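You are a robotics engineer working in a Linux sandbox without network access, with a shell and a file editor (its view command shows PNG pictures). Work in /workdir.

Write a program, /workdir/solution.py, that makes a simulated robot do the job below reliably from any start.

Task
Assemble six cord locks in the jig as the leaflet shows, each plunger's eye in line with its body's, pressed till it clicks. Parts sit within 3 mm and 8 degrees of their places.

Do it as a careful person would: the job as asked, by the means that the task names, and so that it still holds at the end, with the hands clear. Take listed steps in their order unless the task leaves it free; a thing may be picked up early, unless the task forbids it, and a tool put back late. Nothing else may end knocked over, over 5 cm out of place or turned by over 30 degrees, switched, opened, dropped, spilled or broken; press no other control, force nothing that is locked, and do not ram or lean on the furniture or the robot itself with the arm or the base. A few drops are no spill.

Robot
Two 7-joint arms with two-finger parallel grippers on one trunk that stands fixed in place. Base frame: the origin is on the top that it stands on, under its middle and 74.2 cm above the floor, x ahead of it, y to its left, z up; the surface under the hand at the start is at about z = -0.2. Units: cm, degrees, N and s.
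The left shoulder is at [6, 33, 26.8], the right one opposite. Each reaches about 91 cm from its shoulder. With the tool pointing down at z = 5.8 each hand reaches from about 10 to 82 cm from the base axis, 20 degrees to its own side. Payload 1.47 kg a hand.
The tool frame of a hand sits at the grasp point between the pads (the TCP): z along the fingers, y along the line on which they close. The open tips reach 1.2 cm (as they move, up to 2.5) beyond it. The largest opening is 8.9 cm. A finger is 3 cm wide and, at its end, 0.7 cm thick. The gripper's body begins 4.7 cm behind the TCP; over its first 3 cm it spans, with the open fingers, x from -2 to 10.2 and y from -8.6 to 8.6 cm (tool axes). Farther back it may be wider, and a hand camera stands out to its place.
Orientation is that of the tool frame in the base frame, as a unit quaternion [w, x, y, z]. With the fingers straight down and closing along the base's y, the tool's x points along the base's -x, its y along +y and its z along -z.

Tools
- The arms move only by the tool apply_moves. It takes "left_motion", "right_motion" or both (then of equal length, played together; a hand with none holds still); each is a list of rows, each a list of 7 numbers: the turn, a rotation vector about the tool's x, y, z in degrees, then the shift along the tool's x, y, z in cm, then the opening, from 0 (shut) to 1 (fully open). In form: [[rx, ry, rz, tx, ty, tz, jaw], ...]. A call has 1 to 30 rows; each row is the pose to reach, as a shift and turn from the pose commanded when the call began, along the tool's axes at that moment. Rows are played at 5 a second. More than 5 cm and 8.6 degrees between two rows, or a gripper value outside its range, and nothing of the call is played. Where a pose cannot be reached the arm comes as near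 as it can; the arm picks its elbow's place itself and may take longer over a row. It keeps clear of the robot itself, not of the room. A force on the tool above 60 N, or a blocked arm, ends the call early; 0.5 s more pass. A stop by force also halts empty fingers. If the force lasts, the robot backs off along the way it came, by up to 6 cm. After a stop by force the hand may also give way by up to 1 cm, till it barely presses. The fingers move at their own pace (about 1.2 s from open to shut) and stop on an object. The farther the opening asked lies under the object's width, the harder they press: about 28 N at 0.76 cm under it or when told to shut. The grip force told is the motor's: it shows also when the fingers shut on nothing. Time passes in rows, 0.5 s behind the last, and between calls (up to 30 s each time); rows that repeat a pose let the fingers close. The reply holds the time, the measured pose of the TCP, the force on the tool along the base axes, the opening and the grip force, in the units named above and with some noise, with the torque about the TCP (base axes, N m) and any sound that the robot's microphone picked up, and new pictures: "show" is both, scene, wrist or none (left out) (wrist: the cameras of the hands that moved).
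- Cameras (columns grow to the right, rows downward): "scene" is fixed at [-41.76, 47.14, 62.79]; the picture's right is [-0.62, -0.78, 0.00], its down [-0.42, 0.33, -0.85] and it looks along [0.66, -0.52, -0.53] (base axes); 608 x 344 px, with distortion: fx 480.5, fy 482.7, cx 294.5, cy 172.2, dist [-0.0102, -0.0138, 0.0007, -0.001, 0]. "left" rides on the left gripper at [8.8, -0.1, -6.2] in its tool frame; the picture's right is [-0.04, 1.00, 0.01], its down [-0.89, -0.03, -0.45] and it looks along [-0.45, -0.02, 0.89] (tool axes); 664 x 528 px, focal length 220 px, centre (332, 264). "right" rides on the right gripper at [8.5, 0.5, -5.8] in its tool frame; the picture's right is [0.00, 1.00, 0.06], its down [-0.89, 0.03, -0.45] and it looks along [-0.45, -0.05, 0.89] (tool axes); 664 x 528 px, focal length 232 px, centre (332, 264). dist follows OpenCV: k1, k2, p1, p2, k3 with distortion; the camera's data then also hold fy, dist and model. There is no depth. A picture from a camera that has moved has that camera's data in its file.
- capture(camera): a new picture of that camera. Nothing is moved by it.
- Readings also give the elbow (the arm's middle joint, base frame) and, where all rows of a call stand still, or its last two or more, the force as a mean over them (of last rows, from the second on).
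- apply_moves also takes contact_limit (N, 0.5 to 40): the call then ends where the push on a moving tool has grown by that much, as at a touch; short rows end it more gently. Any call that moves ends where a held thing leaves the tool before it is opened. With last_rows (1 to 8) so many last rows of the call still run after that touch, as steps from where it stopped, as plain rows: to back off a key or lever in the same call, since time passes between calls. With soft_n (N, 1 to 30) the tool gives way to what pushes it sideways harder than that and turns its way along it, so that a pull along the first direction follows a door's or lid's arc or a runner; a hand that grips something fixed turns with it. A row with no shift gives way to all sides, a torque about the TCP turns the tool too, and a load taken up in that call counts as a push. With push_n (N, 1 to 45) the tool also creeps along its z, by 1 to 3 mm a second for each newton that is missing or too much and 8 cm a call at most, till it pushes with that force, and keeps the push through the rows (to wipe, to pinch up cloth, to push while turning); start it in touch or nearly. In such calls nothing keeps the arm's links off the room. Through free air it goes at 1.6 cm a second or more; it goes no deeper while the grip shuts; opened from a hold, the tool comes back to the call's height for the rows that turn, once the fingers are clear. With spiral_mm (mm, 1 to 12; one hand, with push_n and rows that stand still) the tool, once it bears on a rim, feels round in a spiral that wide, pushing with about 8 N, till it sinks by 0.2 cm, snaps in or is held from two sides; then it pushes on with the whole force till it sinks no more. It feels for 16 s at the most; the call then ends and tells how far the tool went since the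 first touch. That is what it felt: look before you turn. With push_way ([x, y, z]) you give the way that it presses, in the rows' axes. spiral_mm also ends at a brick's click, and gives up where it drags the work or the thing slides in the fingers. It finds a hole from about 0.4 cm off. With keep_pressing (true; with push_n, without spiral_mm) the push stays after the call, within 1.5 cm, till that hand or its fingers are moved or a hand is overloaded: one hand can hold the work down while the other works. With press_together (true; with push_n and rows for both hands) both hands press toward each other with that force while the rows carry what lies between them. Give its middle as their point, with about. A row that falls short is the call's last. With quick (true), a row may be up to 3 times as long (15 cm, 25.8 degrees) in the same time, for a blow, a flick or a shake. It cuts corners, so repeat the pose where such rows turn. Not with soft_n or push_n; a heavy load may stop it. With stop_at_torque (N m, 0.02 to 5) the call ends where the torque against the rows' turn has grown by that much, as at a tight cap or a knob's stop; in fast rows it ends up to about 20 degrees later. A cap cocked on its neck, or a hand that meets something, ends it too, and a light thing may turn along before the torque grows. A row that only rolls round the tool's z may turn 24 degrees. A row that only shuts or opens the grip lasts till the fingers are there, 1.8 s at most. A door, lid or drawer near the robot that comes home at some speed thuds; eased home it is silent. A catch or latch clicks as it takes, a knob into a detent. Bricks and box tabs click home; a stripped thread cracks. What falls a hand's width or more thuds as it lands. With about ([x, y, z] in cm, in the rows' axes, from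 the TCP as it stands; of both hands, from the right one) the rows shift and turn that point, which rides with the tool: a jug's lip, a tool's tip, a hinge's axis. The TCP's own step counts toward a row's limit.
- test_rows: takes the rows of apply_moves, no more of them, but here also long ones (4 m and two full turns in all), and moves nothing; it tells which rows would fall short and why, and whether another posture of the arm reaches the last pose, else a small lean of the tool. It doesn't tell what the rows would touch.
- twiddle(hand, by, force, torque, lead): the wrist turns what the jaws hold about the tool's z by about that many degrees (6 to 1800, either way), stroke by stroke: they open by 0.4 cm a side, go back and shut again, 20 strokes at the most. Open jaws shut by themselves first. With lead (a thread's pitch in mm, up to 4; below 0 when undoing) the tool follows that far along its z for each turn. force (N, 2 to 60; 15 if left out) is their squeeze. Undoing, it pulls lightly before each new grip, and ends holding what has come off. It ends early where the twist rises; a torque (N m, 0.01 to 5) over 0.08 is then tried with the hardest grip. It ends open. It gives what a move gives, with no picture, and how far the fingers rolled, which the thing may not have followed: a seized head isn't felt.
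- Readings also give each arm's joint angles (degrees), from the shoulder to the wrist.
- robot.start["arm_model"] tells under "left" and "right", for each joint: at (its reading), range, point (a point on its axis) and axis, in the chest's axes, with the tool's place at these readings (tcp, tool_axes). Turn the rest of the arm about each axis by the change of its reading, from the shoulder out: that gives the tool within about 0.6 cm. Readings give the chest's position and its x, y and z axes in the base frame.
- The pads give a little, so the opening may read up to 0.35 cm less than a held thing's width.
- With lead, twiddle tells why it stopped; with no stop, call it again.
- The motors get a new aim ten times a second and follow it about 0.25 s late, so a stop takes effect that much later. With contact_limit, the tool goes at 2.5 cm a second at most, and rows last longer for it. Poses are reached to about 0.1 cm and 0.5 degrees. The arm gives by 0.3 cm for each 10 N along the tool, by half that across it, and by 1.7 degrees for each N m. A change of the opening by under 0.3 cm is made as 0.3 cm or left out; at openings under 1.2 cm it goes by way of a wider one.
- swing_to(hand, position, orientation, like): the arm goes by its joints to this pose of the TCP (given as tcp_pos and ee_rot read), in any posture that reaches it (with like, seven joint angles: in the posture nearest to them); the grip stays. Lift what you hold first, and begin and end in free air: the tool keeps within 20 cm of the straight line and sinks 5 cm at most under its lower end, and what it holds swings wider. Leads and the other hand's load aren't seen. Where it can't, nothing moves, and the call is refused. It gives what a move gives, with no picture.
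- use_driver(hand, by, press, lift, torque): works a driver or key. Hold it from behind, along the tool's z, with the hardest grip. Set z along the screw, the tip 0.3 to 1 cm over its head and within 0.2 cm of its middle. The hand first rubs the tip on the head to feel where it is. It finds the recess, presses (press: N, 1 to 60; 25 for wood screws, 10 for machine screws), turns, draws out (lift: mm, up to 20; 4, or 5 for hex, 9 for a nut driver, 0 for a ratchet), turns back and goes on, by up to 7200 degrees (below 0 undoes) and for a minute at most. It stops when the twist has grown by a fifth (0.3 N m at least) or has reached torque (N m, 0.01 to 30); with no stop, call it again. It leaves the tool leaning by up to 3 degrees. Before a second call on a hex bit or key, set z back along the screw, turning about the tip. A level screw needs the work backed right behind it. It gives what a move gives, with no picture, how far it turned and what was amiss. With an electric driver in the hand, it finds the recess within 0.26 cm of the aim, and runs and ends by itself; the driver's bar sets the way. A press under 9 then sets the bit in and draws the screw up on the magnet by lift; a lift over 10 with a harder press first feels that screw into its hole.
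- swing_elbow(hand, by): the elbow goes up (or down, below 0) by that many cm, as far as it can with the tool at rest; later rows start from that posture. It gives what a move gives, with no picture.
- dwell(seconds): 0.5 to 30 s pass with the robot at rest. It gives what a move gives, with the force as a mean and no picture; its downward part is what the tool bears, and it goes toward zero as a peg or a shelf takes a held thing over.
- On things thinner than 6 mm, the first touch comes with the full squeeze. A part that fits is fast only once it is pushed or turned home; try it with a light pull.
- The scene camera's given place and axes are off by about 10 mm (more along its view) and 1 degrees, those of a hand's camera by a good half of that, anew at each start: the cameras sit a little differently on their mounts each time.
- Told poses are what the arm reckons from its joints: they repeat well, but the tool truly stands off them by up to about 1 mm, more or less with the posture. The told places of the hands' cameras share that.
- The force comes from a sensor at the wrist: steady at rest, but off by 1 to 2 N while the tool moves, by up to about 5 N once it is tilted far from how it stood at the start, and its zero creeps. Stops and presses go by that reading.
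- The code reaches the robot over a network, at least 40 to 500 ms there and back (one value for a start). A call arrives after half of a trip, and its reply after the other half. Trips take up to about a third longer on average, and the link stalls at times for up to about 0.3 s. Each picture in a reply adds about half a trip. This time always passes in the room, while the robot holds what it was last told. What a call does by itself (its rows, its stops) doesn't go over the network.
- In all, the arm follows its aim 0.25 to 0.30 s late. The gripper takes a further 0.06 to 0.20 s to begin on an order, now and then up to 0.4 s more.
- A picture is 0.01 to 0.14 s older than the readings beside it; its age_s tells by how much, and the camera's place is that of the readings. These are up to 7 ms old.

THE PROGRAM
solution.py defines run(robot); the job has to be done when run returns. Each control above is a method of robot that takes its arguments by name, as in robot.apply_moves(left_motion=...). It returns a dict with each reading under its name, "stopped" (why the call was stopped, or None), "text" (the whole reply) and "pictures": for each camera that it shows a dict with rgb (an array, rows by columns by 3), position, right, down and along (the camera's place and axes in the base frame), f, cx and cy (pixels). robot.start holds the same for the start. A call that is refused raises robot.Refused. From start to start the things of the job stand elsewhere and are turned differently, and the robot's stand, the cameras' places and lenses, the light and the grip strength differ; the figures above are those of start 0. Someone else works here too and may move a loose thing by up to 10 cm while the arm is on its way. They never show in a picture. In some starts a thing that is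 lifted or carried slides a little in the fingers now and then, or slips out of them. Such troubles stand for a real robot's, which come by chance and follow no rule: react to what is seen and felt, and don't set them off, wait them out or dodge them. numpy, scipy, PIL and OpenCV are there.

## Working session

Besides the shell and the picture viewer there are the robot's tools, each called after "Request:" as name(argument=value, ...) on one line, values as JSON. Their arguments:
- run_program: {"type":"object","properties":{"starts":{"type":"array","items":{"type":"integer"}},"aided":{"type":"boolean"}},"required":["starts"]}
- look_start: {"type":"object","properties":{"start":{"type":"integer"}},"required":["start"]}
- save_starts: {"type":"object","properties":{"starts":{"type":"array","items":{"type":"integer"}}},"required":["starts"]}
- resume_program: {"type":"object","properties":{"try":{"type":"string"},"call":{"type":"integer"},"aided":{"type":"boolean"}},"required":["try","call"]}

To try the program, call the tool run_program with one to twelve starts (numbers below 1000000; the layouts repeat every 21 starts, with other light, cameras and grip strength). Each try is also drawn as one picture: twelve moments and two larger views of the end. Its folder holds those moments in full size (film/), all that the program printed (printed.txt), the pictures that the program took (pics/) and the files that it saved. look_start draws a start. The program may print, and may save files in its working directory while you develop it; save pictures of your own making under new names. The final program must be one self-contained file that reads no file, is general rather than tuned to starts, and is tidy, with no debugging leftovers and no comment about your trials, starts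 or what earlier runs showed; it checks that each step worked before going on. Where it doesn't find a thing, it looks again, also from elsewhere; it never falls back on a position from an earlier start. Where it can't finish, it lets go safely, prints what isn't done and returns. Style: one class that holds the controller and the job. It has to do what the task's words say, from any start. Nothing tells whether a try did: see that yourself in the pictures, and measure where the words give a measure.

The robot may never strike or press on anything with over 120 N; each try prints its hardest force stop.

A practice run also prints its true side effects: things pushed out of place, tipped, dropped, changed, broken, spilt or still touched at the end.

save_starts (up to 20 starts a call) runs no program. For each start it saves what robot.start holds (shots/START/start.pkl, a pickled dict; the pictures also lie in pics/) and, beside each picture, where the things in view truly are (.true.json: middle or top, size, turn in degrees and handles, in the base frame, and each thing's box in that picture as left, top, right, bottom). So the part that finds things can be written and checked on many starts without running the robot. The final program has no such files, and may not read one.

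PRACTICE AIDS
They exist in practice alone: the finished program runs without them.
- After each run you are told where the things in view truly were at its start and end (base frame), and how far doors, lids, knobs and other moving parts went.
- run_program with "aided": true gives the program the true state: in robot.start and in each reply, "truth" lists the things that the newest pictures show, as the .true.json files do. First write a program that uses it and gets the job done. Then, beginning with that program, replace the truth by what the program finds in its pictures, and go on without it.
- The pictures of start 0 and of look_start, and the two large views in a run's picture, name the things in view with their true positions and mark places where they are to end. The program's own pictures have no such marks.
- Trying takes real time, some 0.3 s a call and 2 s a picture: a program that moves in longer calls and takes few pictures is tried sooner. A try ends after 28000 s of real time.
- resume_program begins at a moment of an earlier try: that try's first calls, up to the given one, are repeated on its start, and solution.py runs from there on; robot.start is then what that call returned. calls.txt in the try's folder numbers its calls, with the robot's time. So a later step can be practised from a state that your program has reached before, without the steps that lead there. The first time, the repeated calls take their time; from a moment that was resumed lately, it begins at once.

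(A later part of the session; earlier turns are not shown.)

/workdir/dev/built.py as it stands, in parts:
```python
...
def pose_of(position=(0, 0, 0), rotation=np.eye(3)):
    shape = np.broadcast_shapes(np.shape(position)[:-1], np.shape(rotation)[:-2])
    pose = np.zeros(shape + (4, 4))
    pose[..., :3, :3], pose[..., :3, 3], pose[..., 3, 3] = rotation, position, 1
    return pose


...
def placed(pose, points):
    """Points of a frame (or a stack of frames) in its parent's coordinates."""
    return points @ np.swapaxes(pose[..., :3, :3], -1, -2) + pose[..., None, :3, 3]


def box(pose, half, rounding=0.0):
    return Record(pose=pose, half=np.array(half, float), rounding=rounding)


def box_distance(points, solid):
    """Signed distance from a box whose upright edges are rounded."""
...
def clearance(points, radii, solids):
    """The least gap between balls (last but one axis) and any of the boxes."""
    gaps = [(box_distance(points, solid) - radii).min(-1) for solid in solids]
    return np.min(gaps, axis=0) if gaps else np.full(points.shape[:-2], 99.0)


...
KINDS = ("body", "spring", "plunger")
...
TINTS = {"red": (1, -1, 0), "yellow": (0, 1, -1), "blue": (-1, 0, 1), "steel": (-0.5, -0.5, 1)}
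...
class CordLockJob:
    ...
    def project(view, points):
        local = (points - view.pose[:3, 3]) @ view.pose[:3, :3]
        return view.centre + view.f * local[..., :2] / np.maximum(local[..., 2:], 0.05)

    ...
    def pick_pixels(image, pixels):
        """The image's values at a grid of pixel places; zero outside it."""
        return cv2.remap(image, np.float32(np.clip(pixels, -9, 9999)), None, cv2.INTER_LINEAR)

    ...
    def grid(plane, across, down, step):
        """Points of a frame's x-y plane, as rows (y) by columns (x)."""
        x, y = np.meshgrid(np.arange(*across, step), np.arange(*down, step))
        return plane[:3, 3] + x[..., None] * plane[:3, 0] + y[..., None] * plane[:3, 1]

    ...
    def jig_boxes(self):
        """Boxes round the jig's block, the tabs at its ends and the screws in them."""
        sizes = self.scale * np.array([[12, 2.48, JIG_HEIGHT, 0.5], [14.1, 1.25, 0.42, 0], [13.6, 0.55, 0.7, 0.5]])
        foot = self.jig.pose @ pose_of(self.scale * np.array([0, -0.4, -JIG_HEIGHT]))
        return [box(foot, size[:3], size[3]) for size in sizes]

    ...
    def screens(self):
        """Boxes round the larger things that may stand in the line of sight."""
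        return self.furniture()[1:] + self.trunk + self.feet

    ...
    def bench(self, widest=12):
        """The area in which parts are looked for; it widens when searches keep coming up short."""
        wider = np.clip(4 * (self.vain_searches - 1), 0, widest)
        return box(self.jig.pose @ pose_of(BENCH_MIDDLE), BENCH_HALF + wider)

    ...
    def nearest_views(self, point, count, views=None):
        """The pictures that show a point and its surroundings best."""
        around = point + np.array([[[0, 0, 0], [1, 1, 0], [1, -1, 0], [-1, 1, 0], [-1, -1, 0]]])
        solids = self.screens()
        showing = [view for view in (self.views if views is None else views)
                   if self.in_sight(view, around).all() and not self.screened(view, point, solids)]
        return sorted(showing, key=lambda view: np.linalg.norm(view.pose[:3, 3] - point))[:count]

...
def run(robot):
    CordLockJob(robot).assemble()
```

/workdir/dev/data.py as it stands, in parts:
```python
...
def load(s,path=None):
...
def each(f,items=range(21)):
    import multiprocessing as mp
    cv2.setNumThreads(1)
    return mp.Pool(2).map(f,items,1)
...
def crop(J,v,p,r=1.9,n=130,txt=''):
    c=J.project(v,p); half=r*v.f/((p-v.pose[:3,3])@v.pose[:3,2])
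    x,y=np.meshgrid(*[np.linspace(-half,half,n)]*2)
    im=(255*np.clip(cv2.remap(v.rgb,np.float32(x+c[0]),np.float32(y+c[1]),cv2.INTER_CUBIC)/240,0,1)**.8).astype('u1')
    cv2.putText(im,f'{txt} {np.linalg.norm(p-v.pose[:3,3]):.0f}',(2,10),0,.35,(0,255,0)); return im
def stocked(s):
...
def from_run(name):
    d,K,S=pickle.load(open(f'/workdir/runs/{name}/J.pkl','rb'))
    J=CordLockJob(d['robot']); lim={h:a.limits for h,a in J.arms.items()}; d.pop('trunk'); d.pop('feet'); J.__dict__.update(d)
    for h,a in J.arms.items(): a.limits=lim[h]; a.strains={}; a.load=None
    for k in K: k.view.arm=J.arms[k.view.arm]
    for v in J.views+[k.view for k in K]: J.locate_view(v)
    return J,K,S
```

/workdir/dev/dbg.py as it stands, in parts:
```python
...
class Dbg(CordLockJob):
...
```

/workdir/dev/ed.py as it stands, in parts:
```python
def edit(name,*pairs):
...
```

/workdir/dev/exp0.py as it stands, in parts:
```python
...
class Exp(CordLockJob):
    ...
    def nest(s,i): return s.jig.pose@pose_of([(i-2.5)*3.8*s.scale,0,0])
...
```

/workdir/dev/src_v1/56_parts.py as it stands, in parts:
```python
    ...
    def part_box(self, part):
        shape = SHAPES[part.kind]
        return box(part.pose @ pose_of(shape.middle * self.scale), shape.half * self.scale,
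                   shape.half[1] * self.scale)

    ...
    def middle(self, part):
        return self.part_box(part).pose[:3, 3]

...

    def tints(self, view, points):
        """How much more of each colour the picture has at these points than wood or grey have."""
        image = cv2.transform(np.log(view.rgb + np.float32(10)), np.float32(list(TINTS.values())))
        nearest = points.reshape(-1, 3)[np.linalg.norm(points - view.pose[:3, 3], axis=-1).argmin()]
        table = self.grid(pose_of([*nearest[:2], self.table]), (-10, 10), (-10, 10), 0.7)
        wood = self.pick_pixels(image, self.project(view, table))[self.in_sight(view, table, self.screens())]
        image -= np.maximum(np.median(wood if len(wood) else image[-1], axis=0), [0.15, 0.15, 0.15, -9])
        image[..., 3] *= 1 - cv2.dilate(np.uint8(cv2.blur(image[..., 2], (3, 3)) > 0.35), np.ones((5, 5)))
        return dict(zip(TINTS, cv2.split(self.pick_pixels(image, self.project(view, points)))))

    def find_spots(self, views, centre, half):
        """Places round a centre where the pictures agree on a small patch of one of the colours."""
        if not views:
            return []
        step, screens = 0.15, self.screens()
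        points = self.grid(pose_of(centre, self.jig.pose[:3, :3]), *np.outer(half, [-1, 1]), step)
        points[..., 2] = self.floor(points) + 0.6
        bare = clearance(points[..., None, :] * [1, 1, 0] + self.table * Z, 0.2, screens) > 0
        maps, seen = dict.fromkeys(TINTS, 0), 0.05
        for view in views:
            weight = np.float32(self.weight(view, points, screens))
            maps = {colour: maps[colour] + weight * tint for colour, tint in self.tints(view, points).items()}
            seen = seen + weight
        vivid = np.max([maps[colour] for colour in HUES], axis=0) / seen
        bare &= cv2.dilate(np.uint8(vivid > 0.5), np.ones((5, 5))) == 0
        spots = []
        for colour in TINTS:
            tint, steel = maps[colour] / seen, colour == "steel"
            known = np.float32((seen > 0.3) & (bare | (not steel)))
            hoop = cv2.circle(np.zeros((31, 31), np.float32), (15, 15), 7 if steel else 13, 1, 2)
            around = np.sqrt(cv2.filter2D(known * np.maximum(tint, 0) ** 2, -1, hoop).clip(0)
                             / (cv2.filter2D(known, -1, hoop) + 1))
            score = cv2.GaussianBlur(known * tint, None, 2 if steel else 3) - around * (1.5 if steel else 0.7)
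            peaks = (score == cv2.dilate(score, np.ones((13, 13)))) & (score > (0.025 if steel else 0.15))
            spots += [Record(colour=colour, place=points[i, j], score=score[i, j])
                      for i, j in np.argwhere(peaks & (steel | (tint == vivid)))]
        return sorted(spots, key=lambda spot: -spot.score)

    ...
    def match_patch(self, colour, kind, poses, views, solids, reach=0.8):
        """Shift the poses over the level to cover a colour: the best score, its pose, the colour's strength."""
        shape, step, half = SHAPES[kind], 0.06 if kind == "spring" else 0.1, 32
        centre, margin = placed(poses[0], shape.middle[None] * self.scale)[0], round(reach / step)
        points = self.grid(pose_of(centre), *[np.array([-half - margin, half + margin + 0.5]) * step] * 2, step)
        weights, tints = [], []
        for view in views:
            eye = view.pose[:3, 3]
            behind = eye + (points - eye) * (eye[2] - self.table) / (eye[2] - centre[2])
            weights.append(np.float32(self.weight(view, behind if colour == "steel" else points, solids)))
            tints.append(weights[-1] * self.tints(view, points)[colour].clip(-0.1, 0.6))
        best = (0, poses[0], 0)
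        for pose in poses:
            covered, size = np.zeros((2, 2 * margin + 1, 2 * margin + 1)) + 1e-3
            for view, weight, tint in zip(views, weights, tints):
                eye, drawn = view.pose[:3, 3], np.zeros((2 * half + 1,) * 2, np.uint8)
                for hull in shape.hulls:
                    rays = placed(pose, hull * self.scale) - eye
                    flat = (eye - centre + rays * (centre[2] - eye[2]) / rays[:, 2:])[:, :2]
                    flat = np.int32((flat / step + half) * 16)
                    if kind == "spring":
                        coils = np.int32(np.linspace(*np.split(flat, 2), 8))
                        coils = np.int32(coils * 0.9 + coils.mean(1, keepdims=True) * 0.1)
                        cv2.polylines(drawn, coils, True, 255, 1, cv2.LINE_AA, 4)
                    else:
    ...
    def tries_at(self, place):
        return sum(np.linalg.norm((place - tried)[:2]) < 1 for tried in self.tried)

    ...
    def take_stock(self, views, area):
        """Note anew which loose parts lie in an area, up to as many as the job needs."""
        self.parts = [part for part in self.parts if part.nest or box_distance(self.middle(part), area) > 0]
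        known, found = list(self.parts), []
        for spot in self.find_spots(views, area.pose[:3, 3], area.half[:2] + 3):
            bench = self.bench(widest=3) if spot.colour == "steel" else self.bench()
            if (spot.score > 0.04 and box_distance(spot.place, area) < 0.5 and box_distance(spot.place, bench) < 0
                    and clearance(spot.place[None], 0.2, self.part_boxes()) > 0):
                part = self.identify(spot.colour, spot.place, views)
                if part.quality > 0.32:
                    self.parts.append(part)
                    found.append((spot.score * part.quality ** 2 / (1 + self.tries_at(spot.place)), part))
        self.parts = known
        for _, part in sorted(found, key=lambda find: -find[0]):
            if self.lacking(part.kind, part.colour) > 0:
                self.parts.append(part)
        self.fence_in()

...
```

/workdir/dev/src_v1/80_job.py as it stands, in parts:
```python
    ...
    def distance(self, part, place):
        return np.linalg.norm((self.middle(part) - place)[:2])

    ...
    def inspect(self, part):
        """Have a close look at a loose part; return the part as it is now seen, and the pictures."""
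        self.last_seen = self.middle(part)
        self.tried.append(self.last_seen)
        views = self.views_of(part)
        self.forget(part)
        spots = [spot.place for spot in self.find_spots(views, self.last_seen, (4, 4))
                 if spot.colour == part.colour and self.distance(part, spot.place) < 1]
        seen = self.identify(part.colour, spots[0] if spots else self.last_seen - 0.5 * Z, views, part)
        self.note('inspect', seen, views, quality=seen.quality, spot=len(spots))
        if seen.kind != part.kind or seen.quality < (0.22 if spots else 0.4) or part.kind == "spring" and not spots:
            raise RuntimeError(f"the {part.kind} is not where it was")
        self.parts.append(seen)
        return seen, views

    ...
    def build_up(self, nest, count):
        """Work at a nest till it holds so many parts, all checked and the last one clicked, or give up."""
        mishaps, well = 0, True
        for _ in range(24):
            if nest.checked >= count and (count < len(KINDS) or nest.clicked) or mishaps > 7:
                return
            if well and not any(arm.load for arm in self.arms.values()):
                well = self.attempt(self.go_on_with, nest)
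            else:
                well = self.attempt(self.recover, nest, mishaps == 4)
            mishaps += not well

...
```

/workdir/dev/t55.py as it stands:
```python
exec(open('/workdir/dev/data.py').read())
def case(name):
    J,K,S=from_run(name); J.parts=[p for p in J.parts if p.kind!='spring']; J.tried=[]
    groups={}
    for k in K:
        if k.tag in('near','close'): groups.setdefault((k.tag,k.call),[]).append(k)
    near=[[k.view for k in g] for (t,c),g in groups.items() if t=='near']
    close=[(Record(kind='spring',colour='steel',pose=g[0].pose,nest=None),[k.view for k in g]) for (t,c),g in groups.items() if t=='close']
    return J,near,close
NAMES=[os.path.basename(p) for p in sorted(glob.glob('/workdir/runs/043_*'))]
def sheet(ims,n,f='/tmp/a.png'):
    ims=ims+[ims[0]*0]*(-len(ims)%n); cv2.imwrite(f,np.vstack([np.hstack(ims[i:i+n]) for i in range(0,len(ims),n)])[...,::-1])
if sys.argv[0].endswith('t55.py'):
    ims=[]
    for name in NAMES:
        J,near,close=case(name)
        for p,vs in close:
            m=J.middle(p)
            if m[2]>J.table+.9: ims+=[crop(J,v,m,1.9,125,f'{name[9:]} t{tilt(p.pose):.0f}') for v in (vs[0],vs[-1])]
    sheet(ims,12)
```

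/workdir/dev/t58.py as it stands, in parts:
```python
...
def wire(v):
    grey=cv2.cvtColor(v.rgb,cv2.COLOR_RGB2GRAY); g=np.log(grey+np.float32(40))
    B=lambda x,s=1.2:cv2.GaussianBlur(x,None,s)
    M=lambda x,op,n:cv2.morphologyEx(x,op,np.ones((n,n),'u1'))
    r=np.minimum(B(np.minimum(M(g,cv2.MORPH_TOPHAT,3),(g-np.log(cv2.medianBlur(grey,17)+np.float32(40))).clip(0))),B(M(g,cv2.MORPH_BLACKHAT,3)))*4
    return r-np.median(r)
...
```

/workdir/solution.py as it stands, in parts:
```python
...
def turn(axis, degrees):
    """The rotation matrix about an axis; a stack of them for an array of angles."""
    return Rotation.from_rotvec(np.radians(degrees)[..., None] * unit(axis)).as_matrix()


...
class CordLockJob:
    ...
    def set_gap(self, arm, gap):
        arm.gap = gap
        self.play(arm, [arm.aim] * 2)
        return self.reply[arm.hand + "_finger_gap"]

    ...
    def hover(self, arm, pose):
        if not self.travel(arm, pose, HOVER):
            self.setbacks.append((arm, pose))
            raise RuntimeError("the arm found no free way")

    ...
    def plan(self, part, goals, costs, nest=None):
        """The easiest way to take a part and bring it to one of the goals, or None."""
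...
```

View /tmp/a.png

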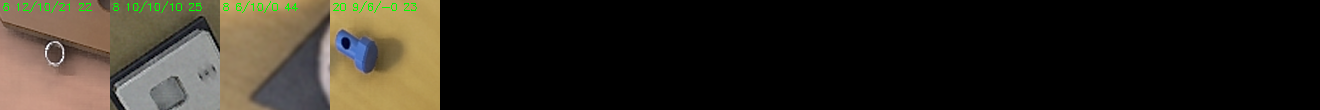

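```bash
cd /workdir && python3 - <<'E'
exec(open('dev/ed.py').read())
edit('56_parts.py',
('''    def tints(self, view, points):
        """How much more of each colour the picture has at these points than wood or grey have."""
''','''    def on_furniture(self, points):
        """Which points lie over the jig's block or a rack, where a spring's colour does not stand out."""
        below = points[..., None, :] * [1, 1, 0] + (self.table + 0.5) * Z
        return clearance(below, 0, self.jig_boxes()[:1] + self.racks) < 0

    def wiriness(self, view, points):
        """How much the picture looks like a coil at these points: fine glints amid fine dark lines."""
        grey, dot = cv2.cvtColor(view.rgb, cv2.COLOR_RGB2GRAY), np.ones((3, 3))
        light, ground = (np.log(image + np.float32(40)) for image in (grey, cv2.medianBlur(grey, 17)))
        glints = np.minimum(cv2.morphologyEx(light, cv2.MORPH_TOPHAT, dot), (light - ground).clip(0))
        lines = cv2.morphologyEx(light, cv2.MORPH_BLACKHAT, dot)
        both = np.minimum(*(cv2.GaussianBlur(image, None, 1.2) for image in (glints, lines)))
        return self.pick_pixels(0.4 * np.tanh(20 * (both - np.median(both))), self.project(view, points))

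    def tints(self, view, points):
        """How much more of each colour the picture has at these points than wood or grey have."""
'''),
('''        step, screens = 0.15, self.screens()
''','''        step, screens = 0.15, self.screens() + [self.part_box(part) for part in self.parts if part.nest]
'''),
('''        maps, seen = dict.fromkeys(TINTS, 0), 0.05
''','''        maps, wire, seen = dict.fromkeys(TINTS, 0), 0, 0.05
'''),
('''            seen = seen + weight
''','''            wire, seen = wire + weight * self.wiriness(view, points), seen + weight
'''),
('''            peaks = (score ==''','''            if steel:
                coil = cv2.GaussianBlur(wire / (seen + 0.3), None, 2)
                score = np.where(self.on_furniture(points) & (vivid < 0.5), coil, score * (coil > 0.015))
            peaks = (score =='''),
(('''            behind = eye + (points - eye)''','''        best = (0, poses[0], 0)'''),
'''            behind = eye + (points - eye) * (eye[2] - self.table) / (eye[2] - centre[2])
            if colour == "steel" and self.on_furniture(centre):
                weight, tint = self.weight(view, points, solids), self.wiriness(view, points)
            else:
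                weight = self.weight(view, behind if colour == "steel" else points, solids)
                tint = self.tints(view, points)[colour].clip(-0.1, 0.6)
            weights.append(np.float32(weight))
            tints.append(weights[-1] * tint)
'''),
("spot.score * part.quality ** 2 / (1 + self.tries_at(spot.place))","spot.score * part.quality ** 2 * 0.5 ** self.tries_at(spot.place)"))
edit('80_job.py',("mishaps == 4","mishaps in (3, 6)"))
E
cat > dev/t59.py <<'E'
exec(open('/workdir/dev/t55.py').read())
def err(J,p,q):
    a=np.degrees(np.arccos(min(1,abs(p.pose[:3,2]@q.pose[:3,2])))); d=J.middle(p)-J.middle(q)
    return f'{np.hypot(*d[:2])*10:.1f}mm,z{d[2]*10:.0f},{a:.0f}d,q{p.quality:.1f}'
def one(name):
    J,near,close=case(name); base=list(J.parts); o=[name[9:]]
    for views in near:
        J.parts=list(base); J.lacking=lambda k,c:k=='spring'; c=np.mean([v.pose[:3,3] for v in views],0)
        area=box(pose_of(c,J.jig.pose[:3,:3]),(14,14,99)); J.take_stock(views,area); S=[p for p in J.parts if p.kind=='spring']
        o.append(' near: '+' '.join(err(J,p,min((q for q,_ in close),key=lambda q:J.distance(q,J.middle(p)))) for p in S)+' missed %d'%sum(box_distance(J.middle(q),area)<0 and all(J.distance(p,J.middle(q))>1 for p in S) for q,_ in close))
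    t=[]
    for q,vs in close:
        J.parts=base+[p for p,_ in close]; J.views_of=lambda p:vs; J.tried=[]
        try: p,_=J.inspect(q); t.append(err(J,p,q))
        except RuntimeError as e: t.append('LOST')
    o.append(' close: '+' '.join(t)); return '\n'.join(o)
print('\n'.join(each(one,NAMES)))
E
python3 dev/t59.py
```

```text
3153
 near: 0.9mm,z0,2d,q1.0 1.2mm,z-0,1d,q1.0 1.8mm,z-0,1d,q1.0 0.9mm,z0,0d,q1.0 0.4mm,z0,0d,q0.9 42.3mm,z-1,90d,q0.8 50.1mm,z-1,90d,q0.3 missed 0
 near: 1.2mm,z0,0d,q1.0 0.7mm,z1,0d,q1.0 0.6mm,z0,0d,q1.0 1.2mm,z0,0d,q1.0 3.0mm,z-0,25d,q1.0 missed 0
 close: 1.5mm,z-0,3d,q1.0 0.8mm,z0,0d,q1.0 1.2mm,z-0,5d,q1.0 0.6mm,z0,0d,q1.0 0.8mm,z0,2d,q1.0 0.7mm,z1,0d,q1.0
43
 near: 1.7mm,z6,90d,q0.7 1.2mm,z-0,7d,q0.7 1.2mm,z1,0d,q0.6 1.9mm,z-0,14d,q0.5 1.0mm,z-1,0d,q0.4 missed 0
 near: 0.9mm,z1,0d,q0.9 1.2mm,z6,90d,q0.8 1.1mm,z-0,10d,q0.6 1.0mm,z-0,1d,q0.6 0.6mm,z-1,0d,q0.4 missed 1
 close: 0.9mm,z-1,0d,q0.5 2.4mm,z6,90d,q0.7 1.1mm,z-0,4d,q0.6 0.5mm,z-0,5d,q0.7 0.8mm,z-1,0d,q0.6 1.0mm,z1,0d,q1.0
47
 near: 0.2mm,z2,4d,q1.0 0.9mm,z0,0d,q0.9 5.3mm,z-1,66d,q0.7 1.9mm,z-1,26d,q0.7 missed 0
 near: 0.6mm,z2,8d,q1.0 0.3mm,z0,0d,q1.0 0.3mm,z0,0d,q1.0 0.8mm,z-1,10d,q0.9 1.3mm,z-1,8d,q0.8 0.2mm,z0,0d,q0.5 missed 0
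 close: 0.4mm,z2,6d,q1.0 0.1mm,z0,0d,q1.0 1.0mm,z-1,10d,q0.9 1.1mm,z-1,10d,q0.7 0.5mm,z0,0d,q1.0 1.3mm,z0,0d,q1.0
50
 near: 1.0mm,z0,10d,q0.9 1.2mm,z-0,11d,q0.6 1.6mm,z-1,90d,q0.5 missed 2
 near: 1.3mm,z0,4d,q0.9 0.7mm,z-0,11d,q0.6 0.3mm,z1,0d,q0.4 missed 1
 close: 0.9mm,z1,0d,q0.5 1.1mm,z0,2d,q0.8 0.7mm,z1,0d,q0.8 1.3mm,z-0,7d,q0.4 0.7mm,z1,0d,q0.5 0.5mm,z1,0d,q1.0
57
 near: 0.4mm,z1,0d,q1.0 1.3mm,z2,1d,q1.0 2.6mm,z-0,35d,q0.8 2.9mm,z-1,90d,q0.3 0.4mm,z0,0d,q0.3 17.0mm,z-1,90d,q0.3 missed 1
 near: 0.7mm,z2,11d,q1.0 0.1mm,z-0,21d,q0.8 1.3mm,z1,0d,q0.9 0.6mm,z0,0d,q0.8 0.8mm,z0,0d,q0.7 missed 0
 close: 0.7mm,z2,9d,q1.0 0.3mm,z0,0d,q1.0 0.4mm,z-0,9d,q1.0 0.7mm,z0,0d,q1.0 0.1mm,z1,0d,q1.0 0.6mm,z0,0d,q0.8
7362
 near: 0.3mm,z-0,0d,q1.0 1.4mm,z0,8d,q0.8 1.2mm,z-0,0d,q0.5 missed 0
 near: 0.8mm,z-0,0d,q1.0 0.7mm,z0,2d,q0.7 missed 0
 close: 0.8mm,z0,8d,q0.7 0.6mm,z-0,0d,q0.8 0.6mm,z0,0d,q1.0 0.5mm,z-0,0d,q1.0
```

```bash
cd /workdir && cat dev/t39.py; cat > dev/t60.py <<'E'
exec(open('/workdir/dev/t55.py').read())
def one(name):
    if isinstance(name,int):
        J=stocked(name); truth=J.truth
    else:
        J,K,S=from_run(name); truth=[t for v in J.views for t in getattr(v,'truth',None) or []]
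    J.parts=[]; J.tried=[]; J.vain_searches=0; t=time.process_time()
    J.take_stock(J.views,J.bench()); t=time.process_time()-t; bad=[]; coil=[]
    for p in J.parts:
        d=min(J.distance(p,np.array(u['centre'])) for u in truth if KINDS.get(u['name'])==p.kind)
        if d>.4: bad.append(f'{p.kind} {d:.1f} top{int(J.on_furniture(J.middle(p)))}')
        if p.kind=='spring':
            pts=J.grid(pose_of(J.middle(p)),(-1.5,1.55),(-1.5,1.55),.15); W=[np.float32(J.weight(v,pts,J.screens())) for v in J.views]
            coil.append(cv2.GaussianBlur(sum(w*J.wiriness(v,pts) for v,w in zip(J.views,W))/(sum(W)+.35),None,2)[10,10])
    return f'{str(name)[-7:]} n{len(J.parts)} c{min(coil):.2f} {t:.0f}s {" ".join(bad)}'
names=[os.path.basename(os.path.dirname(p)) for p in sorted(glob.glob('runs/03[49]_*/J.pkl')+glob.glob('runs/043_*/J.pkl'))]
print(' | '.join(each(one,[*range(21),*names])))
E
timeout 570 python3 dev/t60.py
```

```text
# replay the close inspections of runs
exec(open('/workdir/dev/data.py').read())
np.set_printoptions(precision=2, suppress=True, linewidth=200,legacy='1.25')
def one(run):
    J,K,S=from_run(run); out=[]
    for (tag,call),g in itertools.groupby(K,key=lambda k:(k.tag,k.call)):
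        g=list(g); k=g[0]
        if tag!='inspect' or not k.truth: continue
        p=Record(kind=k.kind,colour=k.colour,pose=k.pose.copy(),nest=None); u=k.truth
        true=np.linalg.norm(J.middle(p)-u['centre'])<.6
        J.parts=k.parts+[p]; J.views_of=lambda p:[x.view for x in g]
        try: p,_=J.inspect(p)
        except RuntimeError:
            if true: print(run,call,k.kind,'LOST')
            continue
        tl=tilt(p.pose); yaw=angle_about(Z,X,p.pose[:3,0]) if tl<45 else angle_about(Z,-Y,p.pose[:3,2])
        e=J.middle(p)-u['centre']; dy=0 if p.kind=='spring' and tl<45 else wrap(yaw-u['yaw'],180)
        if not true or abs(dy)>3.5 or abs(e[:2]).max()>.17: print(run,call,k.kind,true,e,round(dy,1),round(tl),u['tilt'],round(p.quality,2))
        else: out.append((p.kind,*e[:2],dy,p.quality))
    return out
R=sum(each(one,[r for r in sorted(os.listdir('runs')) if r[:3] in sys.argv[1:]]),[])
for kind in ('body','spring','plunger'):
    A=np.array([r[1:] for r in R if r[0]==kind]); print(kind,len(A),A.std(0),A[:,3].mean().round(2),np.sort(A[:,3])[:4])
```

```bash
cd /workdir && pkill -f t60.py; sed -i "s/    return f'{str(name)\[-7:\]}\(.*\)$/    print(f'{str(name)[-7:]}\1,flush=True)/; s/^print(' | '.join(each(one,\(.*\))))$/each(one,\1)/" dev/t60.py && tail -4 dev/t60.py && (python3 dev/t60.py > /tmp/t60.txt 2>&1; python3 dev/t39.py 034 039 > /tmp/t39.txt 2>&1)
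```

```text
            coil.append(cv2.GaussianBlur(sum(w*J.wiriness(v,pts) for v,w in zip(J.views,W))/(sum(W)+.35),None,2)[10,10])
    print(f'{str(name)[-7:]} n{len(J.parts)} c{min(coil):.2f} {t:.0f}s {" ".join(bad)}',flush=True)
names=[os.path.basename(os.path.dirname(p)) for p in sorted(glob.glob('runs/03[49]_*/J.pkl')+glob.glob('runs/043_*/J.pkl'))]
each(one,[*range(21),*names])
Still running in the background as job /tmp/bash_jobs.1000/5ffb36802a01 (pid 9233).
```

```bash
cd /workdir && tr '\n' '|' < /tmp/t60.txt; echo; cat /tmp/t39.txt
```

```text
1 n18 c0.18 31s |0 n18 c0.26 56s |2 n18 c0.11 27s |3 n18 c0.07 32s |4 n18 c0.17 30s |5 n18 c0.21 30s plunger 9.3 top0|6 n18 c0.04 32s plunger 8.2 top0 spring 39.4 top0|7 n18 c0.27 36s |8 n18 c0.10 42s |9 n18 c0.07 28s plunger 11.7 top0|10 n18 c0.23 34s |11 n18 c0.09 31s |12 n18 c0.22 30s |13 n18 c0.22 31s |14 n18 c0.08 31s |15 n18 c0.20 37s |16 n18 c0.14 29s |18 n18 c0.14 29s |17 n18 c0.28 53s |19 n18 c0.27 40s plunger 10.5 top0|20 n18 c0.10 47s |start12 n18 c0.20 29s |start21 n18 c0.10 27s plunger 13.8 top0|start22 n18 c0.14 32s plunger 19.3 top0|start23 n18 c0.12 31s |start25 n18 c0.20 32s plunger 24.3 top0|start26 n18 c0.23 41s |start37 n18 c0.16 28s |start27 n18 c0.24 32s |start41 n18 c0.13 38s plunger 11.2 top0|start30 n18 c0.21 32s |start29 n18 c0.15 44s |start31 n18 c0.16 28s plunger 5.5 top0 plunger 9.2 top0|start32 n18 c0.16 32s |start35 n18 c0.12 31s |start36 n18 c0.20 35s |start38 n18 c0.12 38s |start39 n18 c0.12 30s plunger 7.4 top0|start40 n18 c0.18 40s plunger 9.9 top0|art3153 n18 c0.17 30s |start43 n18 c0.03 29s |start47 n18 c0.12 29s |start50 n18 c0.07 30s |start57 n18 c0.16 34s |art7362 n18 c0.19 29s |
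body 120 [0.03 0.04 0.54 0.06] 0.6 [0.39 0.42 0.46 0.46]
spring 109 [0.04 0.04 0.35 0.06] 0.98 [0.65 0.67 0.79 0.8 ]
plunger 132 [0.05 0.05 0.52 0.06] 0.52 [0.39 0.4  0.4  0.4 ]
```

```bash
cd /workdir && cat > dev/t61.py <<'E'
exec(open('/workdir/dev/t55.py').read())
def coil(J,m,views):
    pts=J.grid(pose_of(m),(-1.5,1.55),(-1.5,1.55),.15); W=[np.float32(J.weight(v,pts,J.screens())) for v in views]
    return cv2.GaussianBlur(sum(w*J.wiriness(v,pts) for v,w in zip(views,W))/(sum(W)+.35),None,2)[10,10]
def one(run):
    J,K,S=from_run(run); c=[]
    for (tag,call),g in itertools.groupby(K,key=lambda k:(k.tag,k.call)):
        g=list(g); k=g[0]
        if tag=='inspect' and k.kind=='spring' and k.truth and np.linalg.norm(J.middle(k)-k.truth['centre'])<.6: c.append(coil(J,J.middle(k),[x.view for x in g]))
    return f'{run[9:]}:{min(c):.2f}'
print(*each(one,[r for r in sorted(os.listdir('runs')) if r[:3] in ('034','039','043')]))
J=stocked(6); J.parts=[]; J.lacking=lambda k,c:k=='spring'; J.take_stock(J.views,J.bench()); ims=[]
for p in J.parts:
    m=J.middle(p); print(m.round(1),placed(np.linalg.inv(J.jig.pose),m[None]).round(),round(p.quality,2),round(coil(J,m,J.views),3))
    ims+=[crop(J,v,m,5,150) for v in J.nearest_views(m,1)]
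J,K,S=from_run('043_start43'); J.parts=[]; J.lacking=lambda k,c:k=='spring'; J.tried=[]; J.take_stock(J.views,J.bench())
for p in J.parts:
    m=J.middle(p); print(m.round(1),round(coil(J,m,J.views),3)); ims+=[crop(J,v,m,5,150) for v in J.nearest_views(m,1)]
sheet(ims,7)
E
python3 dev/t61.py
```

```text
12:0.19 21:0.06 22:0.11 23:0.12 25:0.14 26:0.18 37:0.13 41:0.06 27:0.16 29:0.11 30:0.18 31:0.11 32:0.14 35:0.09 36:0.18 38:0.15 39:0.10 40:0.17 3153:0.13 43:0.05 47:0.09 50:0.10 57:0.15 7362:0.10
[ 30.9 -22.8  -0.2] [[32.  6. -1.]] 1 0.136
[23.9  3.8 -0.2] [[ 4.  5. -1.]] 1 0.21
[ 18.  -30.   -0.2] [[36. -8. -1.]] 1 0.147
[26.1 -7.1 -0.2] [[15.  5. -1.]] 1 0.209
[12.6  3.4 -0.2] [[ 2. -6. -1.]] 1 0.186
[10.1 44.  -0.2] [[-38.   0.  -1.]] 1 0.045
[30.6 10.1 -0.4] [[-0. 13. -1.]] 0.84 0.226
[14.8 18.9  1.2] [[-12.  -1.   1.]] 0.32 0.057
[34.4 -5.   0. ] 0.085
[32.5  4.3  0. ] 0.082
[25.1 -7.2  0. ] 0.093
[20.   1.5  0. ] 0.03
[ 22.5 -21.    0. ] 0.08
[ 17.5 -30.3   0. ] 0.089
```

View /tmp/a.png

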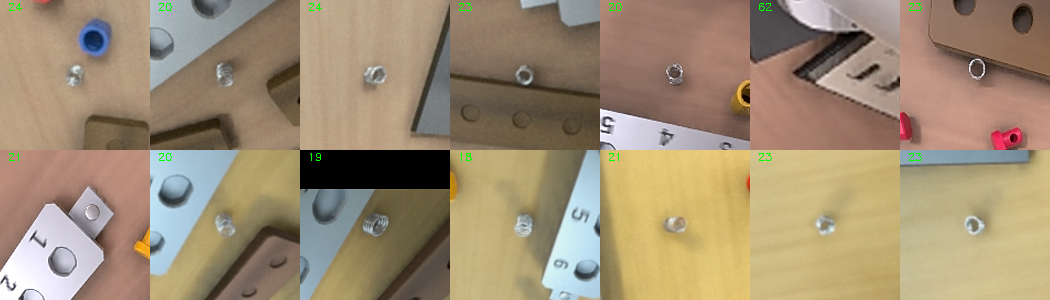

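```bash
cd /workdir && python3 - <<'E'
exec(open('dev/ed.py').read())
edit('56_parts.py',
('''                coil = cv2.GaussianBlur(wire / (seen + 0.3), None, 2)
                score = np.where(self.on_furniture(points) & (vivid < 0.5), coil, score * (coil > 0.015))
''','''                score = np.where(self.on_furniture(points) & (vivid < 0.5), wire, score * (0.5 + 4 * wire))
'''),
('''        spots = []
        for colour in TINTS:''','''        wire, spots = cv2.GaussianBlur(wire / (seen + 0.3), None, 2), []
        for colour in TINTS:'''),
("place=points[i, j], score=score[i, j])","place=points[i, j], score=score[i, j], wiry=wire[i, j] > 0.012)"))
edit('80_job.py',(('''        spots = [spot.place for spot in self.find_spots''','''        seen = self.identify'''),
'''        spots = [spot.place for spot in self.find_spots(views, self.last_seen, (4, 4))
                 if spot.colour == part.colour and self.distance(part, spot.place) < 1
                 and (spot.wiry or part.kind != "spring")]
'''))
E
python3 dev/t59.py | grep -o "missed .\|LOST\|[0-9][0-9]\.[0-9]mm" | tr '\n' ' '; sed -i 's/^print(\*each.*//' dev/t61.py; python3 dev/t61.py | head -8; cat src/30_move.py
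```

```text
42.3mm 03.8mm 50.1mm missed 0 missed 0 missed 0 missed 1 missed 0 missed 0 missed 2 missed 1 17.0mm missed 1 missed 0 missed 0 missed 0 [23.9  3.8 -0.2] [[ 4.  5. -1.]] 1 0.21
[26.1 -7.1 -0.2] [[15.  5. -1.]] 1 0.209
[ 18.  -30.   -0.2] [[36. -8. -1.]] 1 0.147
[ 30.9 -22.8  -0.2] [[32.  6. -1.]] 1 0.136
[12.6  3.4 -0.2] [[ 2. -6. -1.]] 1 0.186
[30.3 10.1 -0.2] [[-0. 12. -1.]] 0.94 0.257
[10.1 44.  -0.2] [[-38.   0.  -1.]] 1 0.045
[14.8 18.9  1.2] [[-12.  -1.   1.]] 0.32 0.057

    # ---------------------------------------------------------------- motion

    @staticmethod
    def line(start, end, step=4.5, spin=None):
        """Poses along a straight way; spin is the turn about the vertical taken on it."""
        turned = end[:3, :3] @ start[:3, :3].T
        if spin is None:
            spin = np.degrees(np.arctan2(turned[1, 0] - turned[0, 1], turned[0, 0] + turned[1, 1]))
        rest, shift = turn_vector(turn(Z, -spin) @ turned), end[:3, 3] - start[:3, 3]
        count = int(max(np.linalg.norm(shift) / step, np.linalg.norm(rest + spin * Z) / 8)) + 1
        share = np.arange(1, count + 1) / count
        tilts = Rotation.from_rotvec(np.outer(share, rest), degrees=True).as_matrix()
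        return list(pose_of(start[:3, 3] + np.outer(share, shift),
                            turn(Z, share * spin) @ tilts @ start[:3, :3]))

    @staticmethod
    def rows(arm, poses):
        steps = np.linalg.inv(arm.aim) @ np.array(poses)
        opening = np.full(len(steps), np.clip(arm.gap / WIDEST, 0, 1))
        return {arm.hand + "_motion":
                np.c_[turn_vector(steps[:, :3, :3]), steps[:, :3, 3], opening].tolist()}

    def listen(self):
        self.clicks += any(word in str(self.reply.get("heard")) for word in ("snap", "click"))

    def arrived(self, arm, way):
        """Note where on its way the arm is now aimed, and tell whether that is the end."""
        told, stopped = self.told_pose(arm), self.reply["stopped"]
        goal = min(way, key=lambda pose: np.linalg.norm(pose - told)) if stopped else way[-1]
        off = np.linalg.inv(goal) @ told
        off = np.r_[off[:3, 3], turn_vector(off[:3, :3])]
        beyond = off - np.clip(off, -LEAST_STEP, LEAST_STEP)
        on_way = np.all(np.abs(beyond) < 7 * LEAST_STEP) and (not stopped or "row's line" in stopped)
        arm.aim = goal @ small_pose(beyond) if on_way else told
        self.listen()
        if arm.load and self.reply[arm.hand + "_finger_gap"] < arm.gap + 0.15:
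            arm.load, self.last_seen = None, arm.aim[:3, 3]
            raise RuntimeError("the part slipped out of the fingers")
        return on_way and not stopped

    def play(self, arm, poses, **options):
        """Take the tool through the poses; False if it was stopped or fell short."""
        for first in range(0, len(poses), 30):
            chunk = poses[first:first + 30]
            self.reply = self.robot.apply_moves(**self.rows(arm, chunk), **options)
            if not self.arrived(arm, chunk):
                return False
        return True

    def slide(self, arm, goal, step=4.5, **options):
        return self.play(arm, self.line(arm.aim, goal, step), **options)

    def close_in(self, arm, goal, step=1.0, **options):
        """Slide to a true pose, allowing for the errors of the joint readings."""
        return self.slide(arm, np.linalg.inv(self.sag(arm, self.joints(arm), arm.errors)) @ goal, step, **options)

    def set_gap(self, arm, gap):
        arm.gap = gap
        self.play(arm, [arm.aim] * 2)
        return self.reply[arm.hand + "_finger_gap"]

    def way_is_free(self, arm, joints):
        """Whether a run of postures keeps its distance, or at least what its ends have."""
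        fading = np.linalg.norm(self.forward(arm, joints)[:, None, :3, 3]
                                - self.forward(arm, joints[[0, -1]])[:, :3, 3], axis=-1)
        for gap, wanted in zip(self.gaps(arm, joints), (2.0, 3.5, 1.8)):
            if np.any(gap < np.minimum(wanted, (gap[[0, -1]] - 0.3 + 0.1 * fading).min(1))):
                return False
        return self.margins(arm, joints[1:]).min() > 2

    def trail(self, arm, joints, poses):
        """The posture in which the arm ends if its tool follows the poses; None if it cannot."""
        trail = [joints]
        for pose in poses:
            joints = self.follow(arm, joints, pose)
            if joints is None or np.abs(joints - trail[-1]).max() > 35 or self.margins(arm, joints).min() < 0:
                return None
            trail.append(joints)
        return joints if self.way_is_free(arm, np.array(trail)) else None

    def retreat(self, arm, joints, pose):
        """The stop to which the tool can edge away from a pose where the arm is hemmed in."""
        def nudged(by):
            return pose_of(pose[:3, 3] + by[:3], turn(Z, 4 * by[3]) @ pose[:3, :3])

        poses, nudges = [pose], 1.5 * unit(list(itertools.product((0, 1, -1), repeat=4)))
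        while len(poses) < 16 and self.gaps(arm, joints[None])[0] < (4 if poses[1:] else 2.5):
            near = [self.follow(arm, joints, nudged(by)) for by in np.eye(5)]
            if any(posture is None for posture in near):
                break
            trials = near[4] + nudges @ (near[:4] - near[4])
            gaps = np.c_[np.transpose(self.gaps(arm, trials)), self.margins(arm, trials) / 2]
            best = np.argmin(np.sum(np.maximum(0, 5 - gaps) ** 2, 1))
            if best == 0:
                break
            joints, pose = trials[best], nudged(nudges[best])
            poses.append(pose)
        return Record(joints=joints, poses=poses)

    def back_off(self, arm):
        self.play(arm, self.retreat(arm, self.joints(arm), arm.aim).poses[1:])

    @staticmethod
    def to_open_space(arm, pose):
        """The level shift that brings a pose to the free space in front of the arm."""
        return np.r_[[29, arm.points[0, 1] / 3] - pose[:2, 3], 0]

    def straight_ways(self, arm, goal, *onward):
        """Yield the free ways of the tool to a pose and onward, low ones first, each with its last posture."""
        spin = angle_about(Z, arm.aim[:3, 1], goal[:3, 1])
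        for lift, bow in ((None, 0), (0, 0), (3, 0), (3, 0.6), (9, 0), (9, 1)):
            for by in sorted(spin + np.array([0, 360, -360]), key=abs)[:2]:
                if lift is None:
                    poses = self.line(arm.aim, goal, spin=by)
                else:
                    height = max(arm.aim[2, 3], goal[2, 3]) + lift
                    begin, end = (raised(pose, height - pose[2, 3]) for pose in (arm.aim, goal))
                    across = self.line(begin, end, spin=by)
                    half = (len(across) + 1) // 2
                    via, share = across[half - 1], half / len(across)
                    via = pose_of(bow * self.to_open_space(arm, via)) @ via
                    poses = (self.line(arm.aim, begin) + self.line(begin, via, spin=by * share)
                             + self.line(via, end, spin=by * (1 - share)) + self.line(end, goal))
                joints = self.trail(arm, self.joints(arm), poses)
                if joints is not None and onward:
                    joints = self.trail(arm, joints, onward)
                if joints is not None:
                    yield [*poses, *onward], joints

    def ways_out(self, arm, joints, pose):
        """The stops that the tool can reach from a pose by going up and toward open space."""
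        stops = [Record(joints=joints, poses=[pose])]
        for lift, share in ((6, 0), (15, 0), (27, 0), (2, 0.5), (9, 0.5), (9, 1)):
            top = raised(pose, lift)
            poses = [pose, *self.line(pose, top),
                     *self.line(top, pose_of(share * self.to_open_space(arm, top)) @ top)]
            stops.append(Record(joints=self.trail(arm, joints, poses), poses=poses))
        return [stop for stop in stops if stop.joints is not None]

    def swing_cost(self, arm, start, end):
        """What speaks against a swing: nearness to the robot itself; infinite if it is not free."""
        joints = np.linspace(start, end, int(np.abs(end - start)[:6].max() / 3) + 12)
        way = self.forward(arm, joints)[:, :3, 3]
        chord = way[-1] - way[0]
        share = np.clip((way - way[0]) @ chord / max(chord @ chord, 1e-6), 0, 1)
        if (np.linalg.norm(way - way[0] - np.outer(share, chord), axis=1).max() > 18
                or way[:, 2].min() < way[[0, -1], 2].min() - 4 or not self.way_is_free(arm, joints)):
            return np.inf
        return 80 * max(0, 4 - self.gaps(arm, joints)[0].min())

    def route(self, arm, goals, refused):
        """The best chain of stops, joined by swings, from here to one of the goals; or None."""
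        starts, between = self.ways_out(arm, self.joints(arm), arm.aim), []
        for joints in np.linspace(starts[0].joints, goals[0].joints, 3):
            heading = angle_about(Z, X, self.forward(arm, joints)[:3, 3] - arm.points[0])
            joints = self.upright(arm, heading, joints[6])
            between.append(Record(joints=joints, poses=[self.forward(arm, joints)]))
        chains = [(first, *via, last) for first in starts for last in goals
                  for count in range(4) for via in itertools.combinations(between, count)]
        costs = np.array([12.0 * (len(chain[0].poses) + len(chain[-1].poses)) for chain in chains])
        unchecked = {}
        for i, chain in enumerate(chains):
            for a, b in zip(chain, chain[1:]):
                costs[i] += np.linalg.norm(a.joints - b.joints) + 40
                unchecked.setdefault((id(a), id(b)), []).append(i)
        while np.isfinite(costs.min()):
            chain = chains[costs.argmin()]
            legs = [(a, b) for a, b in zip(chain, chain[1:]) if (id(a), id(b)) in unchecked]
            if not legs:
                return chain
            a, b = legs[0]
            alike = sum((550 / (1 + np.abs(leg - [a.joints, b.joints]).max())) ** 2 for leg in refused)
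            costs[unchecked.pop((id(a), id(b)))] += alike + self.swing_cost(arm, a.joints, b.joints)
        return None

    def swing_leg(self, arm, joints, pose, splits=2):
        """One swing to a pose and posture, made in halves where the robot refuses it whole."""
        try:
            self.reply = self.robot.swing_to(
                hand=arm.hand, position=pose[:3, 3].tolist(), like=joints.tolist(),
                orientation=np.roll(Rotation.from_matrix(pose[:3, :3]).as_quat(), 1).tolist())
        except self.robot.Refused:
            if not splits:
                raise
            half = (self.joints(arm) + joints) / 2
            return (self.swing_leg(arm, half, self.forward(arm, half), splits - 1)
                    and self.swing_leg(arm, joints, pose, splits - 1))
        return self.arrived(arm, [pose]) and np.abs(self.joints(arm) - joints).max() < 20

    def swing(self, arm, joints, pose):
        """Bring the tool to a pose and the arm to a posture; False if there is no free way."""
        goals, refused = self.ways_out(arm, joints, pose), []
        for _ in range(6):
            stops = self.route(arm, goals, refused)
            if not stops or not self.play(arm, stops[0].poses[1:]):
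                return False
            try:
                for stop in stops[1:]:
                    if not self.swing_leg(arm, stop.joints, stop.poses[-1]):
                        return False
                return self.play(arm, stop.poses[-2::-1])
            except self.robot.Refused:
                refused.append(np.array([self.joints(arm), stop.joints]))
        return False

    def park(self, arm):
        goal = self.parking(arm)
        if np.abs(self.joints(arm) - goal).max() < 10:
            return True
        self.back_off(arm)
        return self.swing(arm, goal, self.forward(arm, goal))

    def travel(self, arm, pose, hover=0.0):
        """Bring the tool through free air to a pose, or over it, with the other arm parked.

        A hand that carries a part keeps low, so it rather puts up with an awkward posture.
        """
        (joints, cost), goal = self.postures(arm, pose), raised(pose, hover)
        if not len(joints) or not self.park(self.other(arm)):
            return False
        rank = cost + np.linalg.norm(joints - self.joints(arm), axis=1) / 300
        for tolerated in cost.min() + np.array([5 if arm.load else 1, 5, 10, 50]):
            self.back_off(arm)
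            best, untried = joints[rank.argmin()], rank.min() < 100
            rank[np.abs(joints - best).max(1) < 20] += 100
            over = self.follow(arm, best, goal)
            if over is None:
                continue
            gate = self.retreat(arm, over, goal)
            for poses, last in itertools.islice(self.straight_ways(arm, *gate.poses[::-1]), 2):
                last = self.follow(arm, last, pose)
                if last is not None and self.strain(arm, last[None])[0] < tolerated:
                    if self.play(arm, poses):
                        return True
                    break
            if untried and self.swing(arm, gate.joints, gate.poses[-1]) and self.play(arm, gate.poses[-2::-1]):
                return True
        return False

    def hover(self, arm, pose):
        if not self.travel(arm, pose, HOVER):
            self.setbacks.append((arm, pose))
            raise RuntimeError("the arm found no free way")

    def easiest(self, options, patience=600):
        """Yield options (arm, pose, cost), best first, with the arm's strain counted in."""
        queue = [(option.cost, i, False) for i, option in enumerate(options)]
        heapq.heapify(queue)
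        while queue:
            cost, i, counted = heapq.heappop(queue)
            if counted:
                options[i].cost = cost
                yield options[i]
            elif patience > 0:
                patience -= 1
                cost += self.least_strain(options[i].arm, options[i].pose)
                if np.isfinite(cost):
                    heapq.heappush(queue, (cost, i, True))
```

```bash
cd /workdir && cat > dev/x4.py <<'E'

_insert = Dbg.insert
def insert(J, part, plan, nest):
    if not hasattr(J, 'drops'):
        J.rng = np.random.default_rng(int(J.scale * 1e3))
        J.drops = {(k, int(J.rng.integers(1, 7))) for k in ('body', 'spring', 'spring', 'plunger')}
    if (part.kind, nest.number) in J.drops:
        J.drops.remove((part.kind, nest.number)); arm = plan.arm
        off = J.rng.uniform(.8, 2.6) * turn(Z, J.rng.uniform(0, 360)) @ X
        J.hover(arm, pose_of(off) @ plan.goal @ np.linalg.inv(arm.load.pose))
        w, g, arm.load, J.last_seen = arm.load.width, arm.gap, None, arm.aim[:3, 3]
        J.set_gap(arm, w + .6); J.set_gap(arm, g)
        raise RuntimeError('INJECTED drop of ' + part.kind)
    return _insert(J, part, plan, nest)
Dbg.insert = insert
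E
cat src/*.py dev/dbg.py dev/x4.py > solution.py; python3 -m py_compile solution.py && echo ok; cat dev/mis.sh dev/lg.sh
```

```text
ok
for d in runs/$1_start*; do grep -q "Mishap\| short \|!!" $d/log.txt && echo "== ${d#runs/}"; grep "Mishap\| short \|!!\|^#[0-9]* at " $d/log.txt | sed 's/go_on_with>//; s/  */ /g; s/\. / /g; s/; the commanded.*one//; s/apply_moves stopped in //' | cut -c1-125; done
# usage: lg.sh run pattern before after
grep -v " press \| bore " runs/$1/log.txt | grep -B${3:-3} -A${4:-1} "$2" | sed 's/  */ /g; s/ jigyaw [-0-9.]*//; s/ goal .*//; s/\. / /g; s/\.\]/]/g; s/go_on_with>//; s/quality/q/' | cut -c1-150
```

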